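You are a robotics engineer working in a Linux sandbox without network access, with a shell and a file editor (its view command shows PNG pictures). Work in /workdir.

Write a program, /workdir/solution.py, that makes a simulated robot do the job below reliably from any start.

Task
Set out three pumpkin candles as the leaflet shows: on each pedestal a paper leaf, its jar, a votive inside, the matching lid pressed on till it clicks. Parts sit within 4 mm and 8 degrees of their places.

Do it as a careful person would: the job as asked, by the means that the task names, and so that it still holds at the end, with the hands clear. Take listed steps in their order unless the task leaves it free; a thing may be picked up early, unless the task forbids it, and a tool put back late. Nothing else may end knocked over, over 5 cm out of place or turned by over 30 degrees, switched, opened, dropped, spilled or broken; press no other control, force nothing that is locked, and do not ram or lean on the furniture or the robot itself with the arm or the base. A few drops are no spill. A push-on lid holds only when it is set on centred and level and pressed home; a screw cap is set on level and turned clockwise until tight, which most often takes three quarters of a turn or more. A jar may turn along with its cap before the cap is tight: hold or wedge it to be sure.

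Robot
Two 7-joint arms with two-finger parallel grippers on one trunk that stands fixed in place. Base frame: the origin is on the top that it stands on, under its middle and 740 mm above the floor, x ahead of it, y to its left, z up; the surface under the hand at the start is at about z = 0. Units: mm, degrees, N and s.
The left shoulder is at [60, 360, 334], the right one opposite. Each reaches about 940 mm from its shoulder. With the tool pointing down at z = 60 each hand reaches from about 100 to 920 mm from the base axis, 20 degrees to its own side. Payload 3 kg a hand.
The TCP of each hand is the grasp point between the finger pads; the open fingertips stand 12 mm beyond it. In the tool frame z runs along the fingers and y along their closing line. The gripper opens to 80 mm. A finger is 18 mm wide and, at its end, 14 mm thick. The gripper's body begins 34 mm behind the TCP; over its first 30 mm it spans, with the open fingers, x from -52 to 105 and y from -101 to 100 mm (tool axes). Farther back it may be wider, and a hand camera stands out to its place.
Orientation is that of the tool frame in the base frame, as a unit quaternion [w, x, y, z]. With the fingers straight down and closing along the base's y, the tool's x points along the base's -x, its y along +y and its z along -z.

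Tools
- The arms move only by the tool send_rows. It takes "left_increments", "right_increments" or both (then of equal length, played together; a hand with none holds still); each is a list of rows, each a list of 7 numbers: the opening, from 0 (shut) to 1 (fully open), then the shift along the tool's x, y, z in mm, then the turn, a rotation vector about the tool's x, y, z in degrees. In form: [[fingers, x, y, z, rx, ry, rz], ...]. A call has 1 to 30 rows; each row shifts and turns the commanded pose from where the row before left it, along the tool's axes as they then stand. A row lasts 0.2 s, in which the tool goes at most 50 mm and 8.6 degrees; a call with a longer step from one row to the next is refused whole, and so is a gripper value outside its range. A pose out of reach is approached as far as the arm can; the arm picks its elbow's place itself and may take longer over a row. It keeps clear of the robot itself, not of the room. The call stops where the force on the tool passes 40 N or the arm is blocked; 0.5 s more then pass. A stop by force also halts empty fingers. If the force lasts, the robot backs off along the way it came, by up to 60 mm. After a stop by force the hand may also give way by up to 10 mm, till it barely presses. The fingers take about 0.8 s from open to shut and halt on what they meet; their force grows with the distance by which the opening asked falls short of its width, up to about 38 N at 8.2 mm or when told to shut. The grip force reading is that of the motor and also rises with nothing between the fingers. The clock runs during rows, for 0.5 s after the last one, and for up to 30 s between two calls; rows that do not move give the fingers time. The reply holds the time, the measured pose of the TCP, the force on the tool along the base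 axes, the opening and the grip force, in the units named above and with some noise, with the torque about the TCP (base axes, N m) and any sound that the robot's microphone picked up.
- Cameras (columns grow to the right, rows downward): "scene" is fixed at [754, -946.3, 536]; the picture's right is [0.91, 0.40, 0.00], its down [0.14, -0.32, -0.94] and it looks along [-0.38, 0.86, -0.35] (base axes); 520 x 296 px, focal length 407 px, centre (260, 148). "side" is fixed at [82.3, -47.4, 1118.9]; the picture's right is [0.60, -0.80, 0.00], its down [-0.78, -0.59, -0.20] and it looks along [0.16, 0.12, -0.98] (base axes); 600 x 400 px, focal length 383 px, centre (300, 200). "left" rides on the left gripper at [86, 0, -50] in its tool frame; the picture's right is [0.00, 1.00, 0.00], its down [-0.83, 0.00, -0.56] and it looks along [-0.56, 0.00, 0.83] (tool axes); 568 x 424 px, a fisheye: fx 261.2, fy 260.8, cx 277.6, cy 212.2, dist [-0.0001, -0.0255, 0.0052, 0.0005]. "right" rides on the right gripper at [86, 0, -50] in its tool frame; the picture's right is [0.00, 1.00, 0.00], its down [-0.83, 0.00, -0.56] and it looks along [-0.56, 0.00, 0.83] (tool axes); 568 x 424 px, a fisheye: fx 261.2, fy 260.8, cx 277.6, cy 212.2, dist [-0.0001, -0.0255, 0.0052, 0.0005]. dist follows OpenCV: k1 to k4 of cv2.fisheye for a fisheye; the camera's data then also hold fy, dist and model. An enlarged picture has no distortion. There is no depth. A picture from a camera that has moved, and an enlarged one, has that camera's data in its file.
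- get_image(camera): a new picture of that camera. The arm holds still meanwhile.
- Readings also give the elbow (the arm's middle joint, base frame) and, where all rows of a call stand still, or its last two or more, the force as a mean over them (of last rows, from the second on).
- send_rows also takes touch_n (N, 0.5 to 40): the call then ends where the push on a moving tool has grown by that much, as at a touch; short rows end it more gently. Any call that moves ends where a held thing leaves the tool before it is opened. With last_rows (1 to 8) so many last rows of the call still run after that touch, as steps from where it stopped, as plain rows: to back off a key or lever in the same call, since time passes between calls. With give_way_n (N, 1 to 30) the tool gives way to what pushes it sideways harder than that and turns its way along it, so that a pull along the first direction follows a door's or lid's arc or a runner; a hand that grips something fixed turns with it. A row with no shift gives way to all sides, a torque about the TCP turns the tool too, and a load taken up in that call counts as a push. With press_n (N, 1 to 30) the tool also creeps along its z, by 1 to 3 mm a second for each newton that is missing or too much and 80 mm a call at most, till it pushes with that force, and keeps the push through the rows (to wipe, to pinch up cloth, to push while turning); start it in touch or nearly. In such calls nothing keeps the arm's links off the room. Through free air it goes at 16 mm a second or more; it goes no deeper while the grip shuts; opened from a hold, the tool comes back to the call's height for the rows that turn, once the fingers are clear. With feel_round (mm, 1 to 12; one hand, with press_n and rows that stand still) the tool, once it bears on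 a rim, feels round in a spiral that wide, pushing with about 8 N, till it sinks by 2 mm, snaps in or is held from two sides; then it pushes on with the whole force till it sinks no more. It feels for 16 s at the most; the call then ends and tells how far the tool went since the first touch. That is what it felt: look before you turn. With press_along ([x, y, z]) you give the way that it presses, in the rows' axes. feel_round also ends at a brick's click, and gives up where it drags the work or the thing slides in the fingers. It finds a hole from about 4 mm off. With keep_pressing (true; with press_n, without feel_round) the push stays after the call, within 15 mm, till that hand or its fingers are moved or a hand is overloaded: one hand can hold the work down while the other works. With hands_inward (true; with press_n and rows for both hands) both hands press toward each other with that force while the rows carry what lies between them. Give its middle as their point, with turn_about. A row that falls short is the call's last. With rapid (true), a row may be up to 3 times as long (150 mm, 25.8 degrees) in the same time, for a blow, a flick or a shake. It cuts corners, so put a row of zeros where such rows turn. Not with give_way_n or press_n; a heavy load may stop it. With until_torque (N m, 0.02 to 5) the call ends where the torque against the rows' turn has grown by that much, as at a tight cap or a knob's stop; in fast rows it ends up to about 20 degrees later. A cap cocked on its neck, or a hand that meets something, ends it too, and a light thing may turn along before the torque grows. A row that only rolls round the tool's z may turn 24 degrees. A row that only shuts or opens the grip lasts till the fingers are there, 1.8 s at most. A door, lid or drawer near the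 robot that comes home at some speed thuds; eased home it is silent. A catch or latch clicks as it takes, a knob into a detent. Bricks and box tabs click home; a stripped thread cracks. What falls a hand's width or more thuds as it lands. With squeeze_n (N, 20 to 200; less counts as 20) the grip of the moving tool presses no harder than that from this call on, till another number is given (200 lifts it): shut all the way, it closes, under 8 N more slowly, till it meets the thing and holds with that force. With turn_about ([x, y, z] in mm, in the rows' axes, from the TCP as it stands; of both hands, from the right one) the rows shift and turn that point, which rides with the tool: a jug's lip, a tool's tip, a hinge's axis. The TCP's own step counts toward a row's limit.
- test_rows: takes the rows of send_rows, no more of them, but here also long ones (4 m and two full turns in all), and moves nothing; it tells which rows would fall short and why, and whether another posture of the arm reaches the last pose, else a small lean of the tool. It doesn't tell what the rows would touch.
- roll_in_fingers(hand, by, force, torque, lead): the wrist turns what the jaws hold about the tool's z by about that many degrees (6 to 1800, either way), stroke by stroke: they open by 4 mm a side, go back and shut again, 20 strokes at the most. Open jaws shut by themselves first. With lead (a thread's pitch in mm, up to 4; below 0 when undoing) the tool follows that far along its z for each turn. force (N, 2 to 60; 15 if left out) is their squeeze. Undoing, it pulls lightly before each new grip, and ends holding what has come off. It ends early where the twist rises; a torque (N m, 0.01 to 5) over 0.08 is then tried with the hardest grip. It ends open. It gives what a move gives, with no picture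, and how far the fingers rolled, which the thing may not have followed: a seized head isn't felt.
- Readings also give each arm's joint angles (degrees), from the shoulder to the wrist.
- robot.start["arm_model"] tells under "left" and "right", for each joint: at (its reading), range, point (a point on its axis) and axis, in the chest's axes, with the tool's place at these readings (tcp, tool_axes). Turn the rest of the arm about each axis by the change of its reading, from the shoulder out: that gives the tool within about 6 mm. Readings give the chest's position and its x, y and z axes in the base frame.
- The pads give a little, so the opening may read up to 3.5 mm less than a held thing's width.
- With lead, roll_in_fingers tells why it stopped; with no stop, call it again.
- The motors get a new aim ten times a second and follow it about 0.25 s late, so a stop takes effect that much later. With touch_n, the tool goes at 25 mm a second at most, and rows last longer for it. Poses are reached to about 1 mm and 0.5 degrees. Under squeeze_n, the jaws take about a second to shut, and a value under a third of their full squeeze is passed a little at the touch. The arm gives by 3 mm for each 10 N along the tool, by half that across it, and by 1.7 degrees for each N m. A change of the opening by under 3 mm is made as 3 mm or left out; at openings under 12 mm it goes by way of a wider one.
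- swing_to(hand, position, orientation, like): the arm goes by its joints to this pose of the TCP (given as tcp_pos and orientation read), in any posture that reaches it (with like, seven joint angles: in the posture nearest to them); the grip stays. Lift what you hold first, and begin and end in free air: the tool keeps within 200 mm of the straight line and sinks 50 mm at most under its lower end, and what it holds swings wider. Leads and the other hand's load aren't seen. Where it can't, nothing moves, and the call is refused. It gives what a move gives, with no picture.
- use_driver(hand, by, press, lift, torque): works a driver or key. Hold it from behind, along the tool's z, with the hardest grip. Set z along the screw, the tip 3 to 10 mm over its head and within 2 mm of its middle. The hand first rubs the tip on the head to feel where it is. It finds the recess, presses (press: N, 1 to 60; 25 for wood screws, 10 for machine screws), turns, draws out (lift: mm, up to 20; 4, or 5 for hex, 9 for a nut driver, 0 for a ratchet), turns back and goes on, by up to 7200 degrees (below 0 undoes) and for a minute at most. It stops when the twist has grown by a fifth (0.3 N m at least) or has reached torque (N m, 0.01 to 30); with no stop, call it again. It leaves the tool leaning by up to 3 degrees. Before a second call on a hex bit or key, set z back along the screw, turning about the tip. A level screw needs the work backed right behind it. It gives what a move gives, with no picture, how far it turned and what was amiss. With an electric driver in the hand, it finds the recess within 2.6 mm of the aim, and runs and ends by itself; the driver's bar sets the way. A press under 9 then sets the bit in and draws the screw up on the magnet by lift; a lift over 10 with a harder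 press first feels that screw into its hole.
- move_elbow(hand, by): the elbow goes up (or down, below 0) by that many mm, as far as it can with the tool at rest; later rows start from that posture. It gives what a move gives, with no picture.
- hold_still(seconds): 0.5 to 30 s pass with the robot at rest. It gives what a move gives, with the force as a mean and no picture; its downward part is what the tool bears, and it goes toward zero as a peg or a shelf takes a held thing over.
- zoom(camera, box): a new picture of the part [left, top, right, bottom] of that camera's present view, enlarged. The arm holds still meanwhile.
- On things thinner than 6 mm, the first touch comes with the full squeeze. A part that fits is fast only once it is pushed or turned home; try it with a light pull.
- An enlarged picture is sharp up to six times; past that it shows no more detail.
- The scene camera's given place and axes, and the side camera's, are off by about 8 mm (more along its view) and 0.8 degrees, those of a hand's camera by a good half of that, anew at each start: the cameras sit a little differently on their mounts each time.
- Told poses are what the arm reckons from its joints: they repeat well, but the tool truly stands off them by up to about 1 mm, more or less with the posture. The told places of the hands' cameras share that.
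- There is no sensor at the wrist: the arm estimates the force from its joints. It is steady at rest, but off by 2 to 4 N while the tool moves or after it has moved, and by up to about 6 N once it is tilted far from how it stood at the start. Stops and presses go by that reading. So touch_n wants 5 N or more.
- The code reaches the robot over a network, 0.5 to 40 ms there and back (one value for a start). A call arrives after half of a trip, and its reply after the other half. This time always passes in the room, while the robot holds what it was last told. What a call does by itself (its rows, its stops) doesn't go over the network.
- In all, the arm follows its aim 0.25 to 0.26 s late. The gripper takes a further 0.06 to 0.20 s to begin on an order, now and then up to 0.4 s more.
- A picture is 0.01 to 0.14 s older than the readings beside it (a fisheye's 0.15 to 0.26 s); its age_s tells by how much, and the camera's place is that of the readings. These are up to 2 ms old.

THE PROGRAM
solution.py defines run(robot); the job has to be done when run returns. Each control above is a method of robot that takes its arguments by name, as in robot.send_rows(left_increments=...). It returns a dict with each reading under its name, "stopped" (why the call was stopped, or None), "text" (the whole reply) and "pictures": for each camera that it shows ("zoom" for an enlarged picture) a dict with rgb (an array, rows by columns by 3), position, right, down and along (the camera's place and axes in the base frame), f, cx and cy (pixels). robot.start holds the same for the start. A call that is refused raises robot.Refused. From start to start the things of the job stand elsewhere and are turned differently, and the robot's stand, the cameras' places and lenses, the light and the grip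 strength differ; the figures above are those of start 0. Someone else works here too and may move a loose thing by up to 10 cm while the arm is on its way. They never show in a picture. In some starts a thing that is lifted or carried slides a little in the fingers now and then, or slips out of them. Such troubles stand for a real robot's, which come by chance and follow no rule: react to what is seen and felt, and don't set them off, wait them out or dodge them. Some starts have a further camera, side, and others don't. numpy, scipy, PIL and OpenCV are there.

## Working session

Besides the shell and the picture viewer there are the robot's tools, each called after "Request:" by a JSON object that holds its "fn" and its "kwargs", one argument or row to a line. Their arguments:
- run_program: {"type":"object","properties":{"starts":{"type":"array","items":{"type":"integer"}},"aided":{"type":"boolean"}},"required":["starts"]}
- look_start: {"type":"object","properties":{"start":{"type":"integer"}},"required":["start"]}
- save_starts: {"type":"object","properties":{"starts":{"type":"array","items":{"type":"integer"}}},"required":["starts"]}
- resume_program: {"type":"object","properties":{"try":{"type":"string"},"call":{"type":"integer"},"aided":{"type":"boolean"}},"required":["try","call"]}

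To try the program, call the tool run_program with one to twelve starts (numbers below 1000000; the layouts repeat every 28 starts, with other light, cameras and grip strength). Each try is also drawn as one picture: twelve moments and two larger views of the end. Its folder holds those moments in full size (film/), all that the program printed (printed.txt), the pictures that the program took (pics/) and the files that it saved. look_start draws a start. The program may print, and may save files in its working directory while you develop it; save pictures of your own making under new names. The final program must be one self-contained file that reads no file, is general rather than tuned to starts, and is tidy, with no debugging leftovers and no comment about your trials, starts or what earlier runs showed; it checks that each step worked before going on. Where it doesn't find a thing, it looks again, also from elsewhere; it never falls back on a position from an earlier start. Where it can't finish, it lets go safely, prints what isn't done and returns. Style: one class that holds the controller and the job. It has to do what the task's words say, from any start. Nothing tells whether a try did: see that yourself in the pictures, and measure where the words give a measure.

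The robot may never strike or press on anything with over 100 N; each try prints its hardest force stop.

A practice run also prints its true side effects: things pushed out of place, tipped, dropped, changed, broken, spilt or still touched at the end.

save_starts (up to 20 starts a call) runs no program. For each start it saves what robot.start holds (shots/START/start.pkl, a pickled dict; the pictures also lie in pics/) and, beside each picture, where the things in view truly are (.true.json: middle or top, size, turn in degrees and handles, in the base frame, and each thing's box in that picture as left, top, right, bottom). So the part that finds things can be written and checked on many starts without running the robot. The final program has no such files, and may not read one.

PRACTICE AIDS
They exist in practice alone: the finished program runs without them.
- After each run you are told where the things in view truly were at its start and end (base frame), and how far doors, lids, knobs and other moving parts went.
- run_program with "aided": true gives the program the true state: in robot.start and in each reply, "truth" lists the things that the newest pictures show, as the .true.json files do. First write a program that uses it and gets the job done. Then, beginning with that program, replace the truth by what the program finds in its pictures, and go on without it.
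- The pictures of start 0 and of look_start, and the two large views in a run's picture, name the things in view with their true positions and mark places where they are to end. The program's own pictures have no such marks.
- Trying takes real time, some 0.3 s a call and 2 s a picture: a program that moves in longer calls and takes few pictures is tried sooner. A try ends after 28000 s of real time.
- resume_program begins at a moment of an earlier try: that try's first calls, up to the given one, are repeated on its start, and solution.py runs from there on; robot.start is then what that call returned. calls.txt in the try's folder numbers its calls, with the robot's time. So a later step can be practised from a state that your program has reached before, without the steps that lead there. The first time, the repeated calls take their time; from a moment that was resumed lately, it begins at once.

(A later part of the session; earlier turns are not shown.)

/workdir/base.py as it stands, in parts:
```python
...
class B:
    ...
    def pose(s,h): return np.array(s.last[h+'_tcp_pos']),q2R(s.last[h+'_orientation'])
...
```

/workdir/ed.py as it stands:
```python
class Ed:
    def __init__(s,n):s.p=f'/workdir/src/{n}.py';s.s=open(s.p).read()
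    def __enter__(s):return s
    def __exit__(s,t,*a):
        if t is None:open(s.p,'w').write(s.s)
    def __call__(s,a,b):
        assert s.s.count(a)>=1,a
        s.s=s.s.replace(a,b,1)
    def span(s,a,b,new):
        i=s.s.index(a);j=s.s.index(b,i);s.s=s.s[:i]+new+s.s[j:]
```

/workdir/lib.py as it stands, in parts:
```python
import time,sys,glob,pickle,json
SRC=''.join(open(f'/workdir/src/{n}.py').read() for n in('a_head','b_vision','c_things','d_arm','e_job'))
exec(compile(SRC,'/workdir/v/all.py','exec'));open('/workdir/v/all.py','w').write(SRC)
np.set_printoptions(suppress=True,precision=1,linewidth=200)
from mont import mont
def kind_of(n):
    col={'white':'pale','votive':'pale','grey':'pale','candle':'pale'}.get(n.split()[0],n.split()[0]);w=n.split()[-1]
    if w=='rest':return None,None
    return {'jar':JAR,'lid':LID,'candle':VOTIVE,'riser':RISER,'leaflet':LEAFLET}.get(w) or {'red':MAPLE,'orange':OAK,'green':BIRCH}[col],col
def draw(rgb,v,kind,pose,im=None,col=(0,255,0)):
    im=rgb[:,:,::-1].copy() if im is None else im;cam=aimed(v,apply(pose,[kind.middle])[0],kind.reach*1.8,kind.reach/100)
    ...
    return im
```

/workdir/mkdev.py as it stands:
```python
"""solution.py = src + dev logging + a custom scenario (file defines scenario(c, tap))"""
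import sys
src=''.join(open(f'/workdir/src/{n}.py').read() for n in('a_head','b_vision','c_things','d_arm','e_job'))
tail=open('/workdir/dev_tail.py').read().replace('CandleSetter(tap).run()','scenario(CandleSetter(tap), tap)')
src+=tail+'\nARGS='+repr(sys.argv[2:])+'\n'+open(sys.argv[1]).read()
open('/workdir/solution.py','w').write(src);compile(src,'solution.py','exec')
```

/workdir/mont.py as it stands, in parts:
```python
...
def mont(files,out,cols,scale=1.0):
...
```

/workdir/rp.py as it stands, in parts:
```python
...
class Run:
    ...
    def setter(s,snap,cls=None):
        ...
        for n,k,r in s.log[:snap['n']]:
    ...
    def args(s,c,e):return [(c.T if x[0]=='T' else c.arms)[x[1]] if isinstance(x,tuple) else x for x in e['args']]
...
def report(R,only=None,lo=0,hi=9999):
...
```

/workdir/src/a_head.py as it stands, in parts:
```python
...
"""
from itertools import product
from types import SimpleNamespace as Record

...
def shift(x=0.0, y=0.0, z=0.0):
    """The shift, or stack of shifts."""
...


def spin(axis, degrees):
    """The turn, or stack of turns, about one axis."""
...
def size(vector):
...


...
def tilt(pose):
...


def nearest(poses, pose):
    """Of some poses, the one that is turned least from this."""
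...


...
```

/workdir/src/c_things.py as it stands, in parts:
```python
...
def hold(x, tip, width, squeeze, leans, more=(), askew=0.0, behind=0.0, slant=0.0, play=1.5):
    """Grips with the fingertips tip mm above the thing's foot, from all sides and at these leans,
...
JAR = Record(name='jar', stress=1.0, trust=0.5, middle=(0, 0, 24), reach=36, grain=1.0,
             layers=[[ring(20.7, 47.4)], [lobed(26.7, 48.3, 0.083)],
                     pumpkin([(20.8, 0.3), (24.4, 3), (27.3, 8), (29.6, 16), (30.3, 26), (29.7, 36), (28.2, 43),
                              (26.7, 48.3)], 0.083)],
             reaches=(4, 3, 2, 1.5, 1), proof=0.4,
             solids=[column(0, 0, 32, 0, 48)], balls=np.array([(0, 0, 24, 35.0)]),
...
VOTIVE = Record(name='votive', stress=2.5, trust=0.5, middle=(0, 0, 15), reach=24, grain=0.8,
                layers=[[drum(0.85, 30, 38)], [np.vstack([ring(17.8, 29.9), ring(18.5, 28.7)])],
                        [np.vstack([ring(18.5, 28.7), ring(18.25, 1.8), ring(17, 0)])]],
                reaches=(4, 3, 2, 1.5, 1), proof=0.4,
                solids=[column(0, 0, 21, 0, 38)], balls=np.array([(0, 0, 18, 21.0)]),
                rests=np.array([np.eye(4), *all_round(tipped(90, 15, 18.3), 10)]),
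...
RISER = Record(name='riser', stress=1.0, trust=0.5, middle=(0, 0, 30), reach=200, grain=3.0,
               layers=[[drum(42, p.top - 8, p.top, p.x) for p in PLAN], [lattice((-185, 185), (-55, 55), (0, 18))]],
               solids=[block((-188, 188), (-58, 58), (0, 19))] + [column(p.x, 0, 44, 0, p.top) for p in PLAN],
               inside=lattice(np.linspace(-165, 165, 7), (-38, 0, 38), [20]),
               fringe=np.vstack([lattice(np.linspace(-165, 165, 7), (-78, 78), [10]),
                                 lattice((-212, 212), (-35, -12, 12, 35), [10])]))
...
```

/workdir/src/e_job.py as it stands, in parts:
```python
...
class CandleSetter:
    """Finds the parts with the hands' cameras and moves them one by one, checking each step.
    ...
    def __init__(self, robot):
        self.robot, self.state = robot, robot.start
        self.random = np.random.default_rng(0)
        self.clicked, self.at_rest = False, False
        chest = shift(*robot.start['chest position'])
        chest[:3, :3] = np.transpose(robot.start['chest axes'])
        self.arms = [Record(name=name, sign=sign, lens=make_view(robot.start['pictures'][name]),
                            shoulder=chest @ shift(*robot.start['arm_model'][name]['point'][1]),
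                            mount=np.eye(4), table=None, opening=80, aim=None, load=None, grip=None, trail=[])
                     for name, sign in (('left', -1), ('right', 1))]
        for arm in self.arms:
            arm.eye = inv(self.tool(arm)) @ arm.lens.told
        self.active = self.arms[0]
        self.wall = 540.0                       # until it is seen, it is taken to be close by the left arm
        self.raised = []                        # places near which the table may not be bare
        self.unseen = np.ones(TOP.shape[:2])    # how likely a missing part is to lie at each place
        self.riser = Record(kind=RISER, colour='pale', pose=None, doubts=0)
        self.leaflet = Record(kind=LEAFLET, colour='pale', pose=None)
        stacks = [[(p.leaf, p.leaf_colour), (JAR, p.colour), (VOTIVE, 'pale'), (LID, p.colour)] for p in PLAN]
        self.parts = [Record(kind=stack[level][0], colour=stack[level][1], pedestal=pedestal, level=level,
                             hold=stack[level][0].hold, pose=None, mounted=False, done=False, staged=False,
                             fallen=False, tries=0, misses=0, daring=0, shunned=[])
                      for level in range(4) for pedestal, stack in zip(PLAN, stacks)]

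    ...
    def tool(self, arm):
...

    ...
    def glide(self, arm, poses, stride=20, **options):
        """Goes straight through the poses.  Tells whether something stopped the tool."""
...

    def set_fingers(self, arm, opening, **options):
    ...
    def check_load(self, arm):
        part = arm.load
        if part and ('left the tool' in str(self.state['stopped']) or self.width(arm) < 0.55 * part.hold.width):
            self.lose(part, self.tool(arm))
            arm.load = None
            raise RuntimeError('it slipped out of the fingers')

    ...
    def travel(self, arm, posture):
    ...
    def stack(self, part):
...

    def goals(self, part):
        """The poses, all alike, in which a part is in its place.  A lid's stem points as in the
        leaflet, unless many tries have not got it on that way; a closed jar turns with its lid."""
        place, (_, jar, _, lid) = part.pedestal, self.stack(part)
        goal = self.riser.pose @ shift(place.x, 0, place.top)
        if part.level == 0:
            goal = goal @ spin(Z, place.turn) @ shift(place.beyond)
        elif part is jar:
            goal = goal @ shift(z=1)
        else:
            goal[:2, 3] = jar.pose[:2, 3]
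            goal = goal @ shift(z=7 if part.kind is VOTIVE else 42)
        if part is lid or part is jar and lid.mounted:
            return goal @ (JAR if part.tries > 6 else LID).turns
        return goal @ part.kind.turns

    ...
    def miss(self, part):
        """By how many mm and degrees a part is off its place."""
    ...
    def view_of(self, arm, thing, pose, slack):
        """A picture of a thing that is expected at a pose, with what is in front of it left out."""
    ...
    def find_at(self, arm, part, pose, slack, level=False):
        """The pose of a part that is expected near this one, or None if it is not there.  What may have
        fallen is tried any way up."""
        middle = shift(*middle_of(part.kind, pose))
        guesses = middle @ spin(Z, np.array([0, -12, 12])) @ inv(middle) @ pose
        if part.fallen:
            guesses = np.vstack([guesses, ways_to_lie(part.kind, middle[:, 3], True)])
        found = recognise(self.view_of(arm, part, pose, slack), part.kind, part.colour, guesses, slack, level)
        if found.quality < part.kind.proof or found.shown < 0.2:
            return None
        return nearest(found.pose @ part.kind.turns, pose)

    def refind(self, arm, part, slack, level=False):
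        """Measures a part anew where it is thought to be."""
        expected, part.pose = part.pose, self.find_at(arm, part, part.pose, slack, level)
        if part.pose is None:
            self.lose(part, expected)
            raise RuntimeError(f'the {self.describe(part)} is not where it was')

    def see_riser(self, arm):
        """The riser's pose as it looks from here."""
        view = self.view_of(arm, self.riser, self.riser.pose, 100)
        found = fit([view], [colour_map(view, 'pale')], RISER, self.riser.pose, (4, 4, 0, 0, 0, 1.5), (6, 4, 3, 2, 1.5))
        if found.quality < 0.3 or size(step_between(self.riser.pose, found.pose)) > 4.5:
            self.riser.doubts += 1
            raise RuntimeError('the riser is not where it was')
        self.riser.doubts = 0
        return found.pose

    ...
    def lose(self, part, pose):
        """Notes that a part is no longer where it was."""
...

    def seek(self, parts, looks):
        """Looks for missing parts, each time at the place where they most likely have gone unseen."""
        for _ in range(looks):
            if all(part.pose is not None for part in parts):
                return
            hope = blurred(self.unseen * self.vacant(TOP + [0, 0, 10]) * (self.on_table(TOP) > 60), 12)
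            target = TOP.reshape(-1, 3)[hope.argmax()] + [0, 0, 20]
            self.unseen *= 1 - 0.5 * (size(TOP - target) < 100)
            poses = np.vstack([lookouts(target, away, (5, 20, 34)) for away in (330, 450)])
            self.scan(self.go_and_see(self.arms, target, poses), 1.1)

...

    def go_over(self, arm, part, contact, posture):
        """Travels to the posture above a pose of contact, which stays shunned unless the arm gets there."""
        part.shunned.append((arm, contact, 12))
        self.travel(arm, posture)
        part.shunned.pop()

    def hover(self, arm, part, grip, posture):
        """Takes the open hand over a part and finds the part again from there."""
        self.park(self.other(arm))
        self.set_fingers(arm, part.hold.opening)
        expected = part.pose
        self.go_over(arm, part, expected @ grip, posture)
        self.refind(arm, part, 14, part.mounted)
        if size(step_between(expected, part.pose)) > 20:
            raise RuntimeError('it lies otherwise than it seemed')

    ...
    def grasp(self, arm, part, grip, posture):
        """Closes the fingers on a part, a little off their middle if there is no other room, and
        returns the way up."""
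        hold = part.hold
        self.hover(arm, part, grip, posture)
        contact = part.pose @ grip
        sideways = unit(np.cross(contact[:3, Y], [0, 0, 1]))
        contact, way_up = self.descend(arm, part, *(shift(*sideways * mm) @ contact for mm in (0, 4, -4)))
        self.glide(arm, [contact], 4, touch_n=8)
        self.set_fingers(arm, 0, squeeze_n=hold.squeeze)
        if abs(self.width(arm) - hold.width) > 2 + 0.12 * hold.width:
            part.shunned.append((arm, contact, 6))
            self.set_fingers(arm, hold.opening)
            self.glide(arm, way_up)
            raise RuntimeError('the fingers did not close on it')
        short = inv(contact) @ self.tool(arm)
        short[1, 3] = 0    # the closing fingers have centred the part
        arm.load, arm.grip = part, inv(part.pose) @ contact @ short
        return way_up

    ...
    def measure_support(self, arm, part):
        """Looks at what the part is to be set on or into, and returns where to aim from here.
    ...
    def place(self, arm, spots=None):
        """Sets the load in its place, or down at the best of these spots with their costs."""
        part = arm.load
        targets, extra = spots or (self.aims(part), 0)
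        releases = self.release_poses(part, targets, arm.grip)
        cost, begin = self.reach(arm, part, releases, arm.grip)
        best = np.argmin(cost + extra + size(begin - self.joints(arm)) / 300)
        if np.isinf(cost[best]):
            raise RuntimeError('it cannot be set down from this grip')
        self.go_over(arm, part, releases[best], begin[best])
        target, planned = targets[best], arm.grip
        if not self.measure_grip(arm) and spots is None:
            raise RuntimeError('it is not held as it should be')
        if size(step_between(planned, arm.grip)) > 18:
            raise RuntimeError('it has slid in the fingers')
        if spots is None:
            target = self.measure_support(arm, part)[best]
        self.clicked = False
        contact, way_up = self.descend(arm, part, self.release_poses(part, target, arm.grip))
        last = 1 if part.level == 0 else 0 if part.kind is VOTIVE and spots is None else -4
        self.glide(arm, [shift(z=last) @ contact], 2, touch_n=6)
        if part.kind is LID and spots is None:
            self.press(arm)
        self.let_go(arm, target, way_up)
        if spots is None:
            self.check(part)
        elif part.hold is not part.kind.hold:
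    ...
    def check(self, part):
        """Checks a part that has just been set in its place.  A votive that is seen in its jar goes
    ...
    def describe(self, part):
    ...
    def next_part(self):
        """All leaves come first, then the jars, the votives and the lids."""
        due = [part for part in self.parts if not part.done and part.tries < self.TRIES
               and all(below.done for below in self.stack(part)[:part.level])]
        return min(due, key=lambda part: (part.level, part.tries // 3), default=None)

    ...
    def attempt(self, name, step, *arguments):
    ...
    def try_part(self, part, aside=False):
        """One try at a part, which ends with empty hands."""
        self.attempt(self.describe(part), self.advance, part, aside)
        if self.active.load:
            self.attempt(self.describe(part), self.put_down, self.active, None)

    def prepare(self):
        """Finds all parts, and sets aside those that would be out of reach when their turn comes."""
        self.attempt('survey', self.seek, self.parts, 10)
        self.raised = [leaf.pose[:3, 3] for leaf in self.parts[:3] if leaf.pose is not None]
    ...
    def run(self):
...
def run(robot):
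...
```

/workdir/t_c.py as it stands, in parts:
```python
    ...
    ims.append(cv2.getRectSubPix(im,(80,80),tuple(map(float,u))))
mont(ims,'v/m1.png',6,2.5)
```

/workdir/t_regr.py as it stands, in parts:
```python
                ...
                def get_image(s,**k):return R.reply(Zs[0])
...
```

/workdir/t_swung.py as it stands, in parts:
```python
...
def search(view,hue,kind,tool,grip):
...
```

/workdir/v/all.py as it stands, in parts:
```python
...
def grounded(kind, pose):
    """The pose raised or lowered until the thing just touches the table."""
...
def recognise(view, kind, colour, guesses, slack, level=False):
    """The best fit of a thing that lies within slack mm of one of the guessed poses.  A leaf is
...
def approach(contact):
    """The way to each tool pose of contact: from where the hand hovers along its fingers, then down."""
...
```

Request:
{"fn": "run_program", "kwargs": {
  "starts": [2024,2026,2027],
  "aided": true
}}

```text
start 2024: the program ran to its end; ended at 859 s after 645 calls; force stops 0; side effects: none; picture: runs/046_start2024/film.png
truly, at the start (base frame, mm): grey candle riser middle [320.0, 94.0, 38.0], turned -90.0 degrees; red maple paper leaf middle [513.0, 569.0, 22.0], turned -37.0 degrees; white pumpkin jar middle [494.0, 199.0, 24.0], turned -46.0 degrees; votive candle middle [325.0, -147.0, 19.0], turned -139.0 degrees; orange oak paper leaf middle [224.0, 443.0, 28.0], turned -57.0 degrees; blue pumpkin jar middle [193.0, 34.0, 24.0], turned 93.0 degrees; votive candle middle [121.0, -181.0, 19.0], turned -122.0 degrees; green birch paper leaf middle [361.0, 482.0, 30.0], turned -83.0 degrees; orange pumpkin jar middle [158.0, 168.0, 24.0], turned -135.0 degrees; votive candle middle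 [389.0, -202.0, 19.0], turned 97.0 degrees; white jar lid middle [595.0, -140.0, 25.0], turned -26.0 degrees; blue jar lid middle [533.0, -272.0, 25.0], turned -126.0 degrees; orange jar lid middle [227.0, -136.0, 25.0], turned 88.0 degrees; candle leaflet middle [667.0, 159.0, 133.0], turned -91.0 degrees
truly, at the end (base frame, mm): grey candle riser middle [320.0, 94.0, 38.0], turned -90.0 degrees; red maple paper leaf middle [314.0, 230.0, 54.0], turned 165.0 degrees; white pumpkin jar middle [317.0, 228.0, 65.0], turned -161.0 degrees; votive candle middle [321.0, 93.0, 101.0], turned -131.0 degrees; orange oak paper leaf middle [319.0, 94.0, 89.0], turned -170.0 degrees; blue pumpkin jar middle [320.0, 94.0, 100.0], turned 94.0 degrees; votive candle middle [319.0, -40.0, 82.0], turned 66.0 degrees; green birch paper leaf middle [316.0, -43.0, 70.0], turned -160.0 degrees; orange pumpkin jar middle [320.0, -41.0, 81.0], turned 130.0 degrees; votive candle middle [316.0, 226.0, 66.0], turned -39.0 degrees; white jar lid middle [317.0, 228.0, 107.0], turned -92.0 degrees; blue jar lid middle [320.0, 94.0, 142.0], turned -88.0 degrees; orange jar lid middle [320.0, -41.0, 123.0], turned -89.0 degrees
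laid white jar 86 seen 86
against leaflet white jar 47.6 ([528.0, 6.0, 29.0], 86)
laid votive for the white jar 89 seen 91
against riser votive for the white jar 29.8 ([238.0, 175.0, 18.0], 89)
laid votive for the orange jar 89 seen 90
against riser votive for the orange jar 29.8 ([397.0, 183.0, 18.0], 89)
job 233
white jar: the way down is not clear
votive for the white jar: it slipped out of the fingers
undone []

start 2026: the program ran to its end; ended at 771 s after 554 calls; force stops 0; side effects: pc votive2 is still touched; picture: runs/046_start2026/film.png
truly, at the start (base frame, mm): grey candle riser middle [323.0, -106.0, 38.0], turned -89.0 degrees; red maple paper leaf middle [383.0, 204.0, 30.0], turned -82.0 degrees; white pumpkin jar middle [192.0, -345.0, 24.0], turned -109.0 degrees; votive candle middle [172.0, -168.0, 19.0], turned -25.0 degrees; orange oak paper leaf middle [57.0, 200.0, 25.0], turned -120.0 degrees; blue pumpkin jar middle [145.0, -69.0, 24.0], turned -135.0 degrees; votive candle middle [530.0, -390.0, 19.0], turned 130.0 degrees; green birch paper leaf middle [250.0, 193.0, 30.0], turned -84.0 degrees; orange pumpkin jar middle [101.0, 21.0, 24.0], turned -179.0 degrees; votive candle middle [450.0, -551.0, 19.0], turned 19.0 degrees; white jar lid middle [131.0, -480.0, 25.0], turned -164.0 degrees; blue jar lid middle [333.0, -557.0, 25.0], turned -106.0 degrees; orange jar lid middle [350.0, -423.0, 25.0], turned 55.0 degrees; candle leaflet middle [679.0, -110.0, 133.0], turned -91.0 degrees
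truly, at the end (base frame, mm): grey candle riser middle [323.0, -106.0, 38.0], turned -89.0 degrees; red maple paper leaf middle [318.0, 29.0, 54.0], turned 166.0 degrees; white pumpkin jar middle [320.0, 28.0, 65.0], turned -126.0 degrees; votive candle middle [320.0, 28.0, 66.0], turned 66.0 degrees; orange oak paper leaf middle [322.0, -106.0, 89.0], turned -169.0 degrees; blue pumpkin jar middle [323.0, -107.0, 100.0], turned -88.0 degrees; votive candle middle [530.0, -390.0, 19.0], turned 130.0 degrees; green birch paper leaf middle [321.0, -243.0, 70.0], turned -159.0 degrees; orange pumpkin jar middle [325.0, -241.0, 81.0], turned 129.0 degrees; votive candle middle [360.0, -290.0, 152.0], turned -66.0 degrees; white jar lid middle [131.0, -480.0, 25.0], turned -164.0 degrees; blue jar lid middle [333.0, -557.0, 25.0], turned -106.0 degrees; orange jar lid middle [350.0, -423.0, 25.0], turned 55.0 degrees; candle leaflet middle [679.0, -110.0, 133.0], turned -91.0 degrees
laid white jar 86 seen 86
against leaflet white jar 47.9 ([544.0, -123.0, 29.0], 86)
laid votive for the white jar 89 seen 92
against leaflet votive for the white jar 29.7 ([562.0, 53.0, 18.0], 89)
laid votive for the orange jar 89 seen 93
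against riser votive for the orange jar 29.7 ([403.0, -176.0, 18.0], 89)
job 210
votive for the orange jar: the orange jar is not where it was
tion.py", line 1742, in advance
    self.put_down(choice.arm, choice.spots)
    ~~~~~~~~~~~~~^^^^^^^^^^^^^^^^^^^^^^^^^^
  File "solution.py", line 1649, in put_down
    return self.place(arm, spots if attempt < 3 else self.spots(part, grounded(part.kind, spin(Y, lean))))
           ~~~~~~~~~~^^^^^^^^^^^^^^^^^^^^^^^^^^^^^^^^^^^^^^^^^^^^^^^^^^^^^^^^^^^^^^^^^^^^^^^^^^^^^^^^^^^^^
  File "solution.py", line 1837, in g
    try: r = f(c, *a, **k); e['result'] = enc(r); return r
             ~^^^^^^^^^^^^
  File "solution.py", line 1614, in place
    targets, extra = spots or (self.aims(part), 0)
                               ~~~~~~~~~^^^^^^
  File "solution.py", line 1092, in aims
    return self.goals(part)
           ~~~~~~~~~~^^^^^^
  File "solution.py", line 1082, in goals
    goal[:2, 3] = jar.pose[:2, 3]
                  ~~~~~~~~^^^^^^^
TypeError: 'NoneType' object is not subscriptable

start 2027: the program ran to its end; ended at 972 s after 704 calls; force stops 0; side effects: none; picture: runs/046_start2027/film.png
truly, at the start (base frame, mm): grey candle riser middle [345.0, 80.0, 38.0], turned -90.0 degrees; red maple paper leaf middle [481.0, 98.0, 14.0], turned 7.0 degrees; white pumpkin jar middle [274.0, -210.0, 24.0], turned -79.0 degrees; votive candle middle [237.0, 179.0, 19.0], turned -62.0 degrees; orange oak paper leaf middle [310.0, 472.0, 23.0], turned -144.0 degrees; blue pumpkin jar middle [486.0, -71.0, 24.0], turned -99.0 degrees; votive candle middle [119.0, 86.0, 19.0], turned 129.0 degrees; green birch paper leaf middle [461.0, 358.0, 28.0], turned 82.0 degrees; orange pumpkin jar middle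 [508.0, 234.0, 24.0], turned 169.0 degrees; votive candle middle [217.0, 24.0, 19.0], turned -105.0 degrees; white jar lid middle [534.0, -279.0, 25.0], turned 25.0 degrees; blue jar lid middle [475.0, -166.0, 25.0], turned 13.0 degrees; orange jar lid middle [368.0, -263.0, 25.0], turned -46.0 degrees; leaf rest middle [461.0, 393.0, 8.0], turned -97.0 degrees; candle leaflet middle [672.0, 66.0, 133.0], turned -92.0 degrees
truly, at the end (base frame, mm): grey candle riser middle [345.0, 80.0, 38.0], turned -90.0 degrees; red maple paper leaf middle [342.0, 216.0, 54.0], turned 164.0 degrees; white pumpkin jar middle [345.0, 216.0, 65.0], turned 94.0 degrees; votive candle middle [343.0, -54.0, 82.0], turned 81.0 degrees; orange oak paper leaf middle [345.0, 80.0, 89.0], turned -170.0 degrees; blue pumpkin jar middle [345.0, 78.0, 100.0], turned -91.0 degrees; votive candle middle [345.0, 78.0, 101.0], turned 58.0 degrees; green birch paper leaf middle [340.0, -56.0, 70.0], turned -161.0 degrees; orange pumpkin jar middle [345.0, -55.0, 81.0], turned 91.0 degrees; votive candle middle [345.0, 216.0, 66.0], turned 30.0 degrees; white jar lid middle [345.0, 216.0, 107.0], turned -90.0 degrees; blue jar lid middle [345.0, 78.0, 142.0], turned -90.0 degrees; orange jar lid middle [345.0, -55.0, 123.0], turned -89.0 degrees
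laid white jar 86 seen 87
against leaflet white jar 47.3 ([531.0, 44.0, 29.0], 86)
laid votive for the white jar 89 seen 88
votive for the white jar: the hand met something on its way down
against leaflet votive for the white jar 30.2 ([551.0, 163.0, 18.0], 89)
laid votive for the orange jar 89 seen 93
against riser votive for the orange jar 29.6 ([422.0, 14.0, 18.0], 89)
job 227
red leaf: it sits 2.4 mm and 1 degrees off
white jar: the way down is not clear
white jar: the way down is not clear
blue jar: it sits 0.7 mm and 6 degrees off
votive for the orange jar: the way down is not clear
undone []
```

```bash
cd /workdir; cat t_one.py; python - <<'E'
from rp import *
R=Run('runs/046_start2026');report(R,lo=470)
e=[e for e in R.events if e['name']=='find_at'][-1]
c=R.setter(e['before']);a=R.args(c,e);arm,part,pose,slack=a[:4]
v=c.view_of(arm,part,pose,slack);rgb=c.robot.last['rgb']
r=recognise(v,JAR,part.colour,np.array([pose]),8);print(r.quality,r.shown,r.pose[:3,3],pose[:3,3],tilt(c.tool(arm)),v.pose[:3,3])
im=draw(rgb,v,JAR,pose);im2=im.copy();im2[v.open==0]//=3
mont([im,im2],'v/m1.png',2,0.8)
E
```

```text
from rp import *
import lib
orig=lib.recognise;ims=[]
for spec in sys.argv[1:]:
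    d,n=spec.split(':');R=Run(d);e=next(e for e in R.events if e['name'] in('scan','find_at') and e['after']['n']==int(n))
    c=R.setter(e['before']);a=R.args(c,e);print(spec)
    def rec(view,kind,colour,g,s,level=False):
        f=orig(view,kind,colour,g,s,level);print('  ',colour,kind.name,middle_of(kind,f.pose).round(),round(tilt(f.pose)),'q %.2f e %.0f shown %.2f'%(f.quality,f.evidence,f.shown),R.file[c.robot.n-1][-12:]);return f
    lib.recognise=rec
    try:getattr(c,e['name'])(*a,**e['kw'])
    except Exception as x:print(repr(x))
 475 measure_g l palvot  -0.6 -0.1  1.0 y  0.0 t 92/93 | blind  -0.1  0.5  1.8 y  0.0 t 90/93 
--
 486 scan      l palvot [ 150.  -157.4   18.6]
 491 find_at   l palvot   0.1 -0.2  0.3 y  0.0 t 91/89
 502 measure_g l palvot   0.4  0.2 -0.2 y  0.0 t  2/2 | blind   0.3 -0.1  0.4 y  0.0 t  0/2 
 503 find_at   l paljar   0.4  0.0 -0.0 y -0.9 t  0/0
 513 see_riser l riser    0.3 -0.4 -0.6 y  0.0 t  0/0
--
 514 find_at   l palvot   0.5 -0.4 -0.1 y  0.0 t  0/0
 520 find_at   r palvot   0.7 -0.0  1.5 y  0.0 t 89/89
 530 measure_g r palvot   0.1  0.0  1.1 y  0.0 t 89/90 | blind   0.4  0.4  2.3 y  0.0 t 90/90 
--
 540 scan      r palvot [454.2 -64.7  18.7]
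 544 find_at   r palvot   0.8 -0.9  0.4 y  0.0 t 93/89
 554 measure_g r palvot   0.2  0.7 -0.7 y  0.0 t  1/4 | blind   0.1  0.4  0.9 y  0.0 t  0/4 
 555 find_at   r orajar None
     !! the orange jar is not where it was
0.8651729797746418 0.13333333333333336 [ 325.9 -242.3   56.9] [ 324.3 -241.4   56.9] 89.96370247704124 [ 391.9 -329.5  230.7]
```

View /workdir/v/m1.png

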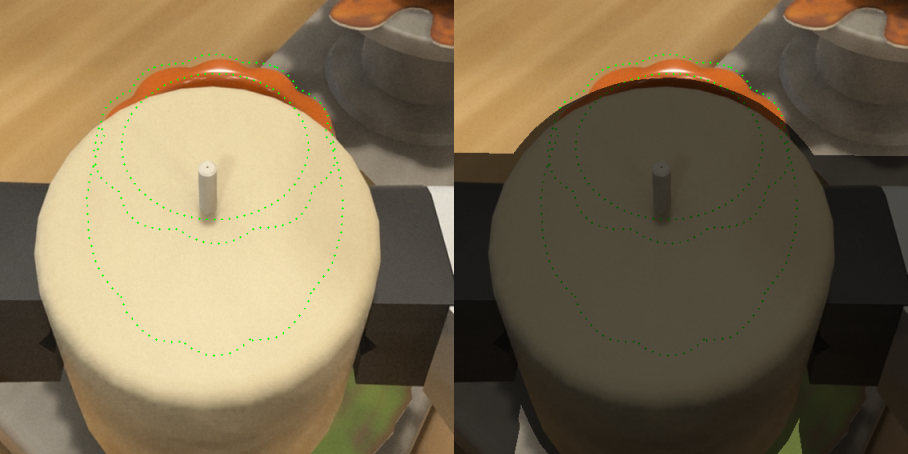

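```bash
cd /workdir; cat > /tmp/e3.py <<'E'
from ed import Ed
with Ed('a_head') as r:
    r('from itertools import product\n','from contextlib import contextmanager\nfrom itertools import product\n')
with Ed('e_job') as r:
    r('''        self.riser = Record(kind=RISER''','''        self.doubted = []                       # parts that are to be looked for at their places
        self.riser = Record(kind=RISER''')
    r('''            self.lose(part, self.tool(arm))
            arm.load = None''','''            self.doubt(part, self.tool(arm))
            arm.load = None''')
    r('''    def goals(self, part):''','''    def ready(self, part):
        """Whether all that goes under a part is in its place."""
        return all(below.done for below in self.stack(part)[:part.level])

    def goals(self, part):''')
    r('''            goal[:2, 3] = jar.pose[:2, 3]
''','''            goal[:2, 3] = (jar.pose if jar.mounted else goal)[:2, 3]
''')
    r('''or None if it is not there.  What may have
        fallen is tried any way up."""''','''or None if it is not there.  What may have
        fallen is tried any way up; what the load hides is taken to be as expected."""''')
    r('''        if found.quality < part.kind.proof or found.shown < 0.2:
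            return None
        return nearest(found.pose @ part.kind.turns, pose)
''','''        if found.shown < 0.2:
            return pose if arm.load else None
        return nearest(found.pose @ part.kind.turns, pose) if found.quality >= part.kind.proof else None
''')
    r.span('''        expected, part.pose = part.pose, self.find_at''','''    def see_riser''','''        pose = self.find_at(arm, part, part.pose, slack, level)
        if pose is None:
            self.doubt(part, part.pose)
            raise RuntimeError(f'the {self.describe(part)} is not where it was')
        part.pose = pose

''')
    r('''    def seek(self, parts, looks):''','''    def doubt(self, part, pose):
        """Notes that a part has gone amiss at a pose.  If that is by its place, it may well be there."""
        goal = self.goals(part)[0]
        if not (part.mounted or self.ready(part) and size(pose[:2, 3] - goal[:2, 3]) < 60 and pose[2, 3] > 40):
            return self.lose(part, pose)
        part.pose, part.fallen = part.pose if part.mounted else goal, False
        self.doubted = [other for other in self.doubted if other is not part] + [part]

    def seek(self, parts, looks):''')
    r.span('''    def go_over(self''','''    def hover(self''','''    @contextmanager
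    def trying(self, arm, part, contact):
        """A pose of contact is shunned from now on if what is tried for it fails."""
        part.shunned.append((arm, contact, 12))
        yield
        part.shunned.pop()

''')
    r('''        self.go_over(arm, part, expected @ grip, posture)
        self.refind(arm, part, 14, part.mounted)
''','''        with self.trying(arm, part, expected @ grip):
            self.travel(arm, posture)
            self.refind(arm, part, 14, part.mounted)
''')
    r('''        self.go_over(arm, part, releases[best], begin[best])
''','''        with self.trying(arm, part, releases[best]):
            self.travel(arm, begin[best])
''')
    r('''            target = self.measure_support(arm, part)[best]
        self.clicked = False
''','''            with self.trying(arm, part, releases[best]):
                target = self.measure_support(arm, part)[best]
''')
    r('''        arm.load, arm.grip = part, inv(part.pose) @ contact @ short
''','''        arm.load, arm.grip, self.clicked = part, inv(part.pose) @ contact @ short, False
''')
    r('''            try:
                return self.place(arm, spots if attempt < 3 else self.spots(part, grounded(part.kind, spin(Y, lean))))
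''','''            try:
                if attempt > 2 or not (spots or self.ready(part)):
                    spots = self.spots(part, grounded(part.kind, spin(Y, lean)))
                return self.place(arm, spots)
''')
    r('''        due = [part for part in self.parts if not part.done and part.tries < self.TRIES
               and all(below.done for below in self.stack(part)[:part.level])]
''','''        due = [part for part in self.parts if not part.done and part.tries < self.TRIES and self.ready(part)]
''')
    r('''        """One try at a part, which ends with empty hands."""''','''        """One try at a part, which ends with empty hands and with no doubt left."""''')
    r('''            self.attempt(self.describe(part), self.put_down, self.active, None)
''','''            self.attempt(self.describe(part), self.put_down, self.active, None)
        while self.doubted:
            other = self.doubted.pop()
            self.attempt(self.describe(other), self.judge if other.mounted else self.check, other)
''')
E
PYTHONPATH=. python /tmp/e3.py
cat >> dev_tail.py <<'E'
CandleSetter.go_over = lambda c, arm, part, contact, posture: c.travel(arm, posture)
E
cat > /tmp/audit.py <<'E'
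import re
for i,l in enumerate(open('/workdir/src/e_job.py'),1):
    if re.search(r'\b(jar|lid|leaf|other|rider|handle|votive|parts\[0\])\.pose',l):print(i,l.strip())
E
python /tmp/audit.py
```

```text
197 goal[:2, 3] = (jar.pose if jar.mounted else goal)[:2, 3]
257 higher = other.pose[2, 3] - pose[2, 3]
258 nearer = size(view.pose[:3, 3] - middle) - size(view.pose[:3, 3] - middle_of(other.kind, other.pose))
261 if thing.kind is VOTIVE and other.kind is JAR and size(other.pose[:3, 3] - pose[:3, 3]) < 15:
262 view.open *= filled(view, [polygon(view, ring(20, 47.4), other.pose)])
264 self.hide_thing(view, other, other.pose)
479 poses = [other.pose for other in before]
481 other.pose = self.goals(other)[0]
485 other.pose = pose
673 cost, begin = self.reach(arm, handle, handle.pose @ grips.grips)
674 cost += self.reach(arm, handle, correction @ handle.pose @ grips.grips)[0] + grips.cost
681 rider.pose = correction @ rider.pose
682 contact, lift = handle.pose @ arm.grip, shift(z=2 if part.level or len(riders) == 1 else 0)
684 self.let_go(arm, handle.pose, [correction @ pose for pose in way_up])
791 middle = middle_of(parts[0].kind, parts[0].pose)
803 self.lose(parts[0], parts[0].pose)
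812 jar.pose = nearest(jar.pose @ JAR.turns, lid.pose)
813 jar.pose[:2, 3] = lid.pose[:2, 3]
837 votive.pose = self.goals(votive)[0]
879 near = [other for other in self.parts if other is not part and other.pose is not None and not other.mounted
880 and size(other.pose[:3, 3] - part.pose[:3, 3]) < 130]
906 self.raised = [leaf.pose[:3, 3] for leaf in self.parts[:3] if leaf.pose is not None]
```

```bash
cd /workdir; cat > /tmp/e4.py <<'E'
from ed import Ed
with Ed('e_job') as r:
    r('''        arm.load, arm.grip, self.clicked = part, inv(part.pose) @ contact @ short, False
''','''        arm.load, arm.grip = part, inv(part.pose) @ contact @ short
''')
    r('''no doubt left."""
''','''no doubt left."""
        self.clicked = False
''')
    r('''        jar = self.stack(part)[1]
        if part.mounted and (max''','''        _, jar, _, lid = self.stack(part)
        if part.kind is VOTIVE and self.miss(part)[0] < 10:
            return self.check(part)
        if part.mounted and (max''')
    r('''< 15 or self.stack(part)[3].mounted):''','''< 15 or lid.mounted):''')
E
PYTHONPATH=. python /tmp/e4.py
cat > s_doubt.py <<'E'
def scenario(c, tap):
    rng = np.random.default_rng(int(abs(tap.start['left_tcp_pos'][0]) * 10))
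    aims, find_at, descend = c.aims, c.find_at, c.descend
    P = c.parts; turn = {id(P[9]): 36, id(P[10]): -72}
    c.aims = lambda part: aims(part) @ spin(Z, turn.get(id(part), 0))
    fails = {id(P[8]): 1, id(P[11]): 3}
    def fa(arm, part, pose, slack, level=False):
        if arm.load and fails.get(id(arm.load), 0): fails[id(arm.load)] -= 1; return None
        return find_at(arm, part, pose, slack, level)
    c.find_at = fa
    drops = {id(P[k + rng.integers(3)]) for k in (0, 3, 6, 9)}
    def de(arm, part, *contacts):
        if arm.load and id(part) in drops and contacts[0][2, 3] > 60:
            drops.discard(id(part)); way = approach(contacts[0]); h = rng.uniform(8, 30)
            c.glide(arm, [way[2], shift(*rng.uniform(-3, 3, 2), h) @ contacts[0]]); c.set_fingers(arm, part.hold.opening); tool = c.tool(arm)
            arm.load = None; c.glide(arm, [way[2], way[0]]); c.doubt(part, tool); raise RuntimeError(f'DROPPED from {h:.0f}')
        return descend(arm, part, *contacts)
    c.descend = de
    c.run()
    for cam in ('scene', 'left', 'right'): tap.get_image(camera=cam)
E
python mkdev.py s_doubt.py
```

```text
(no output)
```

Request:
{"fn": "run_program", "kwargs": {
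  "starts": [2028,2029,2030],
  "aided": true
}}

```text
start 2028: the program ran to its end; ended at 1268 s after 957 calls; force stops 0; side effects: none; picture: runs/047_start2028/film.png
truly, at the start (base frame, mm): grey candle riser middle [366.0, 189.0, 38.0], turned -91.0 degrees; red maple paper leaf middle [575.0, 451.0, 32.0], turned 79.0 degrees; white pumpkin jar middle [158.0, 268.0, 24.0], turned 113.0 degrees; votive candle middle [223.0, -278.0, 19.0], turned -153.0 degrees; orange oak paper leaf middle [238.0, 585.0, 23.0], turned -88.0 degrees; blue pumpkin jar middle [193.0, 437.0, 24.0], turned -27.0 degrees; votive candle middle [192.0, 16.0, 19.0], turned -92.0 degrees; green birch paper leaf middle [418.0, 501.0, 30.0], turned -100.0 degrees; orange pumpkin jar middle [485.0, 194.0, 24.0], turned 41.0 degrees; votive candle middle [485.0, 59.0, 19.0], turned 51.0 degrees; white jar lid middle [302.0, -127.0, 25.0], turned 116.0 degrees; blue jar lid middle [448.0, -222.0, 25.0], turned 17.0 degrees; orange jar lid middle [469.0, -60.0, 25.0], turned -44.0 degrees; candle leaflet middle [649.0, 108.0, 133.0], turned -88.0 degrees; leaf rest middle [423.0, 505.0, 8.0], turned -102.0 degrees
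truly, at the end (base frame, mm): grey candle riser middle [366.0, 189.0, 38.0], turned -91.0 degrees; red maple paper leaf middle [366.0, 325.0, 54.0], turned 164.0 degrees; white pumpkin jar middle [370.0, 323.0, 65.0], turned 89.0 degrees; votive candle middle [223.0, -278.0, 19.0], turned -153.0 degrees; orange oak paper leaf middle [366.0, 189.0, 89.0], turned -171.0 degrees; blue pumpkin jar middle [366.0, 189.0, 100.0], turned -90.0 degrees; votive candle middle [366.0, 187.0, 101.0], turned -21.0 degrees; green birch paper leaf middle [357.0, 53.0, 70.0], turned -161.0 degrees; orange pumpkin jar middle [144.0, -137.0, 24.0], turned 156.0 degrees; votive candle middle [369.0, 325.0, 66.0], turned 132.0 degrees; white jar lid middle [369.0, 323.0, 107.0], turned -91.0 degrees; blue jar lid middle [366.0, 189.0, 142.0], turned -91.0 degrees; orange jar lid middle [469.0, -60.0, 25.0], turned -44.0 degrees
green leaf: DROPPED from 23
green leaf: it was not found
green leaf: it was not found
green leaf: it was not found
green leaf: it was not found
green leaf: it was not found
green leaf: it was not found
green leaf: it was not found
green leaf: it was not found
green leaf: it was not found
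green leaf: it was not found
green leaf: it was not found
green leaf: it was not found
green leaf: it was not found
green leaf: it was not found
green leaf: it was not found
green leaf: it was not found
green leaf: it was not found
green leaf: it was not found
green leaf: it was not found
white jar: DROPPED from 23
white jar: it sits 4.4 mm and 0 degrees off
blue jar: it sits 2.1 mm and 3 degrees off
votive for the white jar: it slipped out of the fingers
votive for the white jar: DROPPED from 24
votive for the blue jar: it slipped out of the fingers
votive for the blue jar: the blue jar is not where it was
white jar: it sits 2.0 mm and 37 degrees off
blue lid: the blue jar is not where it was
blue lid: the blue jar is not where it was
blue lid: the blue jar is not where it was
Not done: green leaf, orange jar, votive for the orange jar, orange lid

start 2029: the program ran to its end; ended at 705 s after 558 calls; force stops 0; side effects: none; picture: runs/047_start2029/film.png
truly, at the start (base frame, mm): grey candle riser middle [331.0, 225.0, 38.0], turned -91.0 degrees; red maple paper leaf middle [602.0, 564.0, 24.0], turned -86.0 degrees; white pumpkin jar middle [112.0, -22.0, 24.0], turned -95.0 degrees; votive candle middle [485.0, 208.0, 19.0], turned 62.0 degrees; orange oak paper leaf middle [243.0, 653.0, 30.0], turned -67.0 degrees; blue pumpkin jar middle [173.0, 211.0, 24.0], turned 4.0 degrees; votive candle middle [431.0, -46.0, 19.0], turned 27.0 degrees; green birch paper leaf middle [471.0, 383.0, 14.0], turned 95.0 degrees; orange pumpkin jar middle [290.0, 476.0, 24.0], turned 2.0 degrees; votive candle middle [470.0, 34.0, 19.0], turned -33.0 degrees; white jar lid middle [468.0, -137.0, 25.0], turned -85.0 degrees; blue jar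 lid middle [296.0, -30.0, 25.0], turned 107.0 degrees; orange jar lid middle [301.0, -203.0, 25.0], turned 106.0 degrees; candle leaflet middle [683.0, 236.0, 133.0], turned -89.0 degrees
truly, at the end (base frame, mm): grey candle riser middle [331.0, 225.0, 38.0], turned -91.0 degrees; red maple paper leaf middle [329.0, 361.0, 54.0], turned 164.0 degrees; white pumpkin jar middle [332.0, 359.0, 65.0], turned -90.0 degrees; votive candle middle [329.0, 359.0, 66.0], turned 81.0 degrees; orange oak paper leaf middle [330.0, 226.0, 89.0], turned -171.0 degrees; blue pumpkin jar middle [331.0, 226.0, 100.0], turned 162.0 degrees; votive candle middle [331.0, 226.0, 101.0], turned 26.0 degrees; green birch paper leaf middle [323.0, 89.0, 70.0], turned -161.0 degrees; orange pumpkin jar middle [329.0, 90.0, 81.0], turned 17.0 degrees; votive candle middle [328.0, 90.0, 82.0], turned 43.0 degrees; white jar lid middle [332.0, 359.0, 107.0], turned -89.0 degrees; blue jar lid middle [331.0, 226.0, 142.0], turned -91.0 degrees; orange jar lid middle [329.0, 90.0, 123.0], turned -92.0 degrees
red leaf: DROPPED from 19
red leaf: it sits 2.4 mm and 0 degrees off
white jar: it sits 2.1 mm and 1 degrees off
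blue jar: DROPPED from 25
blue jar: it sits 3.7 mm and 0 degrees off
votive for the white jar: DROPPED from 8
votive for the blue jar: the blue jar is not where it was
white jar: it sits 1.2 mm and 36 degrees off
orange jar: it sits 1.2 mm and 71 degrees off
orange jar: it sits 1.5 mm and 31 degrees off
blue lid: the blue jar is not where it was
blue lid: the blue jar is not where it was
blue lid: the blue jar is not where it was
blue lid: DROPPED from 15
blue lid: it did not click
All three candles are set out.

start 2030: the program ran to its end; ended at 1062 s after 794 calls; force stops 0; side effects: none; picture: runs/047_start2030/film.png
truly, at the start (base frame, mm): grey candle riser middle [347.0, 95.0, 38.0], turned -91.0 degrees; red maple paper leaf middle [583.0, 434.0, 27.0], turned -135.0 degrees; white pumpkin jar middle [135.0, 11.0, 24.0], turned 164.0 degrees; votive candle middle [400.0, -216.0, 19.0], turned 36.0 degrees; orange oak paper leaf middle [195.0, 260.0, 14.0], turned -119.0 degrees; blue pumpkin jar middle [472.0, 0.0, 24.0], turned -134.0 degrees; votive candle middle [177.0, -202.0, 19.0], turned 56.0 degrees; green birch paper leaf middle [415.0, 426.0, 30.0], turned -102.0 degrees; orange pumpkin jar middle [233.0, -78.0, 24.0], turned -60.0 degrees; votive candle middle [236.0, 114.0, 19.0], turned 104.0 degrees; white jar lid middle [77.0, -97.0, 25.0], turned 178.0 degrees; blue jar lid middle [390.0, -333.0, 25.0], turned -97.0 degrees; orange jar lid middle [389.0, -142.0, 25.0], turned 104.0 degrees; candle leaflet middle [667.0, 54.0, 133.0], turned -94.0 degrees; leaf rest middle [420.0, 430.0, 8.0], turned -104.0 degrees
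truly, at the end (base frame, mm): grey candle riser middle [347.0, 95.0, 38.0], turned -91.0 degrees; red maple paper leaf middle [345.0, 231.0, 54.0], turned 164.0 degrees; white pumpkin jar middle [348.0, 230.0, 65.0], turned 89.0 degrees; votive candle middle [348.0, 230.0, 66.0], turned 46.0 degrees; orange oak paper leaf middle [346.0, 96.0, 89.0], turned -171.0 degrees; blue pumpkin jar middle [347.0, 96.0, 100.0], turned -126.0 degrees; votive candle middle [177.0, -202.0, 19.0], turned 56.0 degrees; green birch paper leaf middle [340.0, -39.0, 70.0], turned -161.0 degrees; orange pumpkin jar middle [233.0, -78.0, 24.0], turned -60.0 degrees; votive candle middle [346.0, 95.0, 101.0], turned -172.0 degrees; white jar lid middle [348.0, 230.0, 107.0], turned -93.0 degrees; blue jar lid middle [347.0, 96.0, 142.0], turned -90.0 degrees; orange jar lid middle [389.0, -142.0, 25.0], turned 104.0 degrees
green leaf: DROPPED from 18
green leaf: it was not found
green leaf: it was not found
green leaf: it was not found
green leaf: it was not found
green leaf: it was not found
green leaf: it was not found
green leaf: it was not found
green leaf: it was not found
green leaf: it was not found
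green leaf: it was not found
green leaf: it was not found
green leaf: it was not found
green leaf: it was not found
green leaf: it was not found
green leaf: it was not found
green leaf: it was not found
green leaf: it was not found
green leaf: it was not found
green leaf: it was not found
votive for the white jar: DROPPED from 10
votive for the blue jar: the blue jar is not where it was
white jar: it sits 1.8 mm and 37 degrees off
blue lid: the blue jar is not where it was
blue lid: the blue jar is not where it was
blue lid: the blue jar is not where it was
Not done: green leaf, orange jar, votive for the orange jar, orange lid
```

```bash
cd /workdir; cat > /tmp/e5.py <<'E'
from ed import Ed
with Ed('e_job') as r:
    r('self.doubt(part, self.tool(arm))','self.doubt(part, self.tool(arm) @ inv(arm.grip))')
    r.span('''        goal = self.goals(part)[0]
        if not (part.mounted or''','''    def seek(''','''        goal = self.goals(part)[0]
        if not part.mounted:
            if not self.ready(part) or size(pose[:2, 3] - goal[:2, 3]) > 60 or pose[2, 3] < 30:
                return self.lose(part, pose)
            part.pose, part.fallen = goal, False
        self.doubted = [other for other in self.doubted if other is not part] + [part]

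''')
E
PYTHONPATH=. python /tmp/e5.py; sed -i 's/c.doubt(part, tool)/c.doubt(part, tool @ inv(arm.grip))/' s_doubt.py; python mkdev.py s_doubt.py
```

```text
(no output)
```

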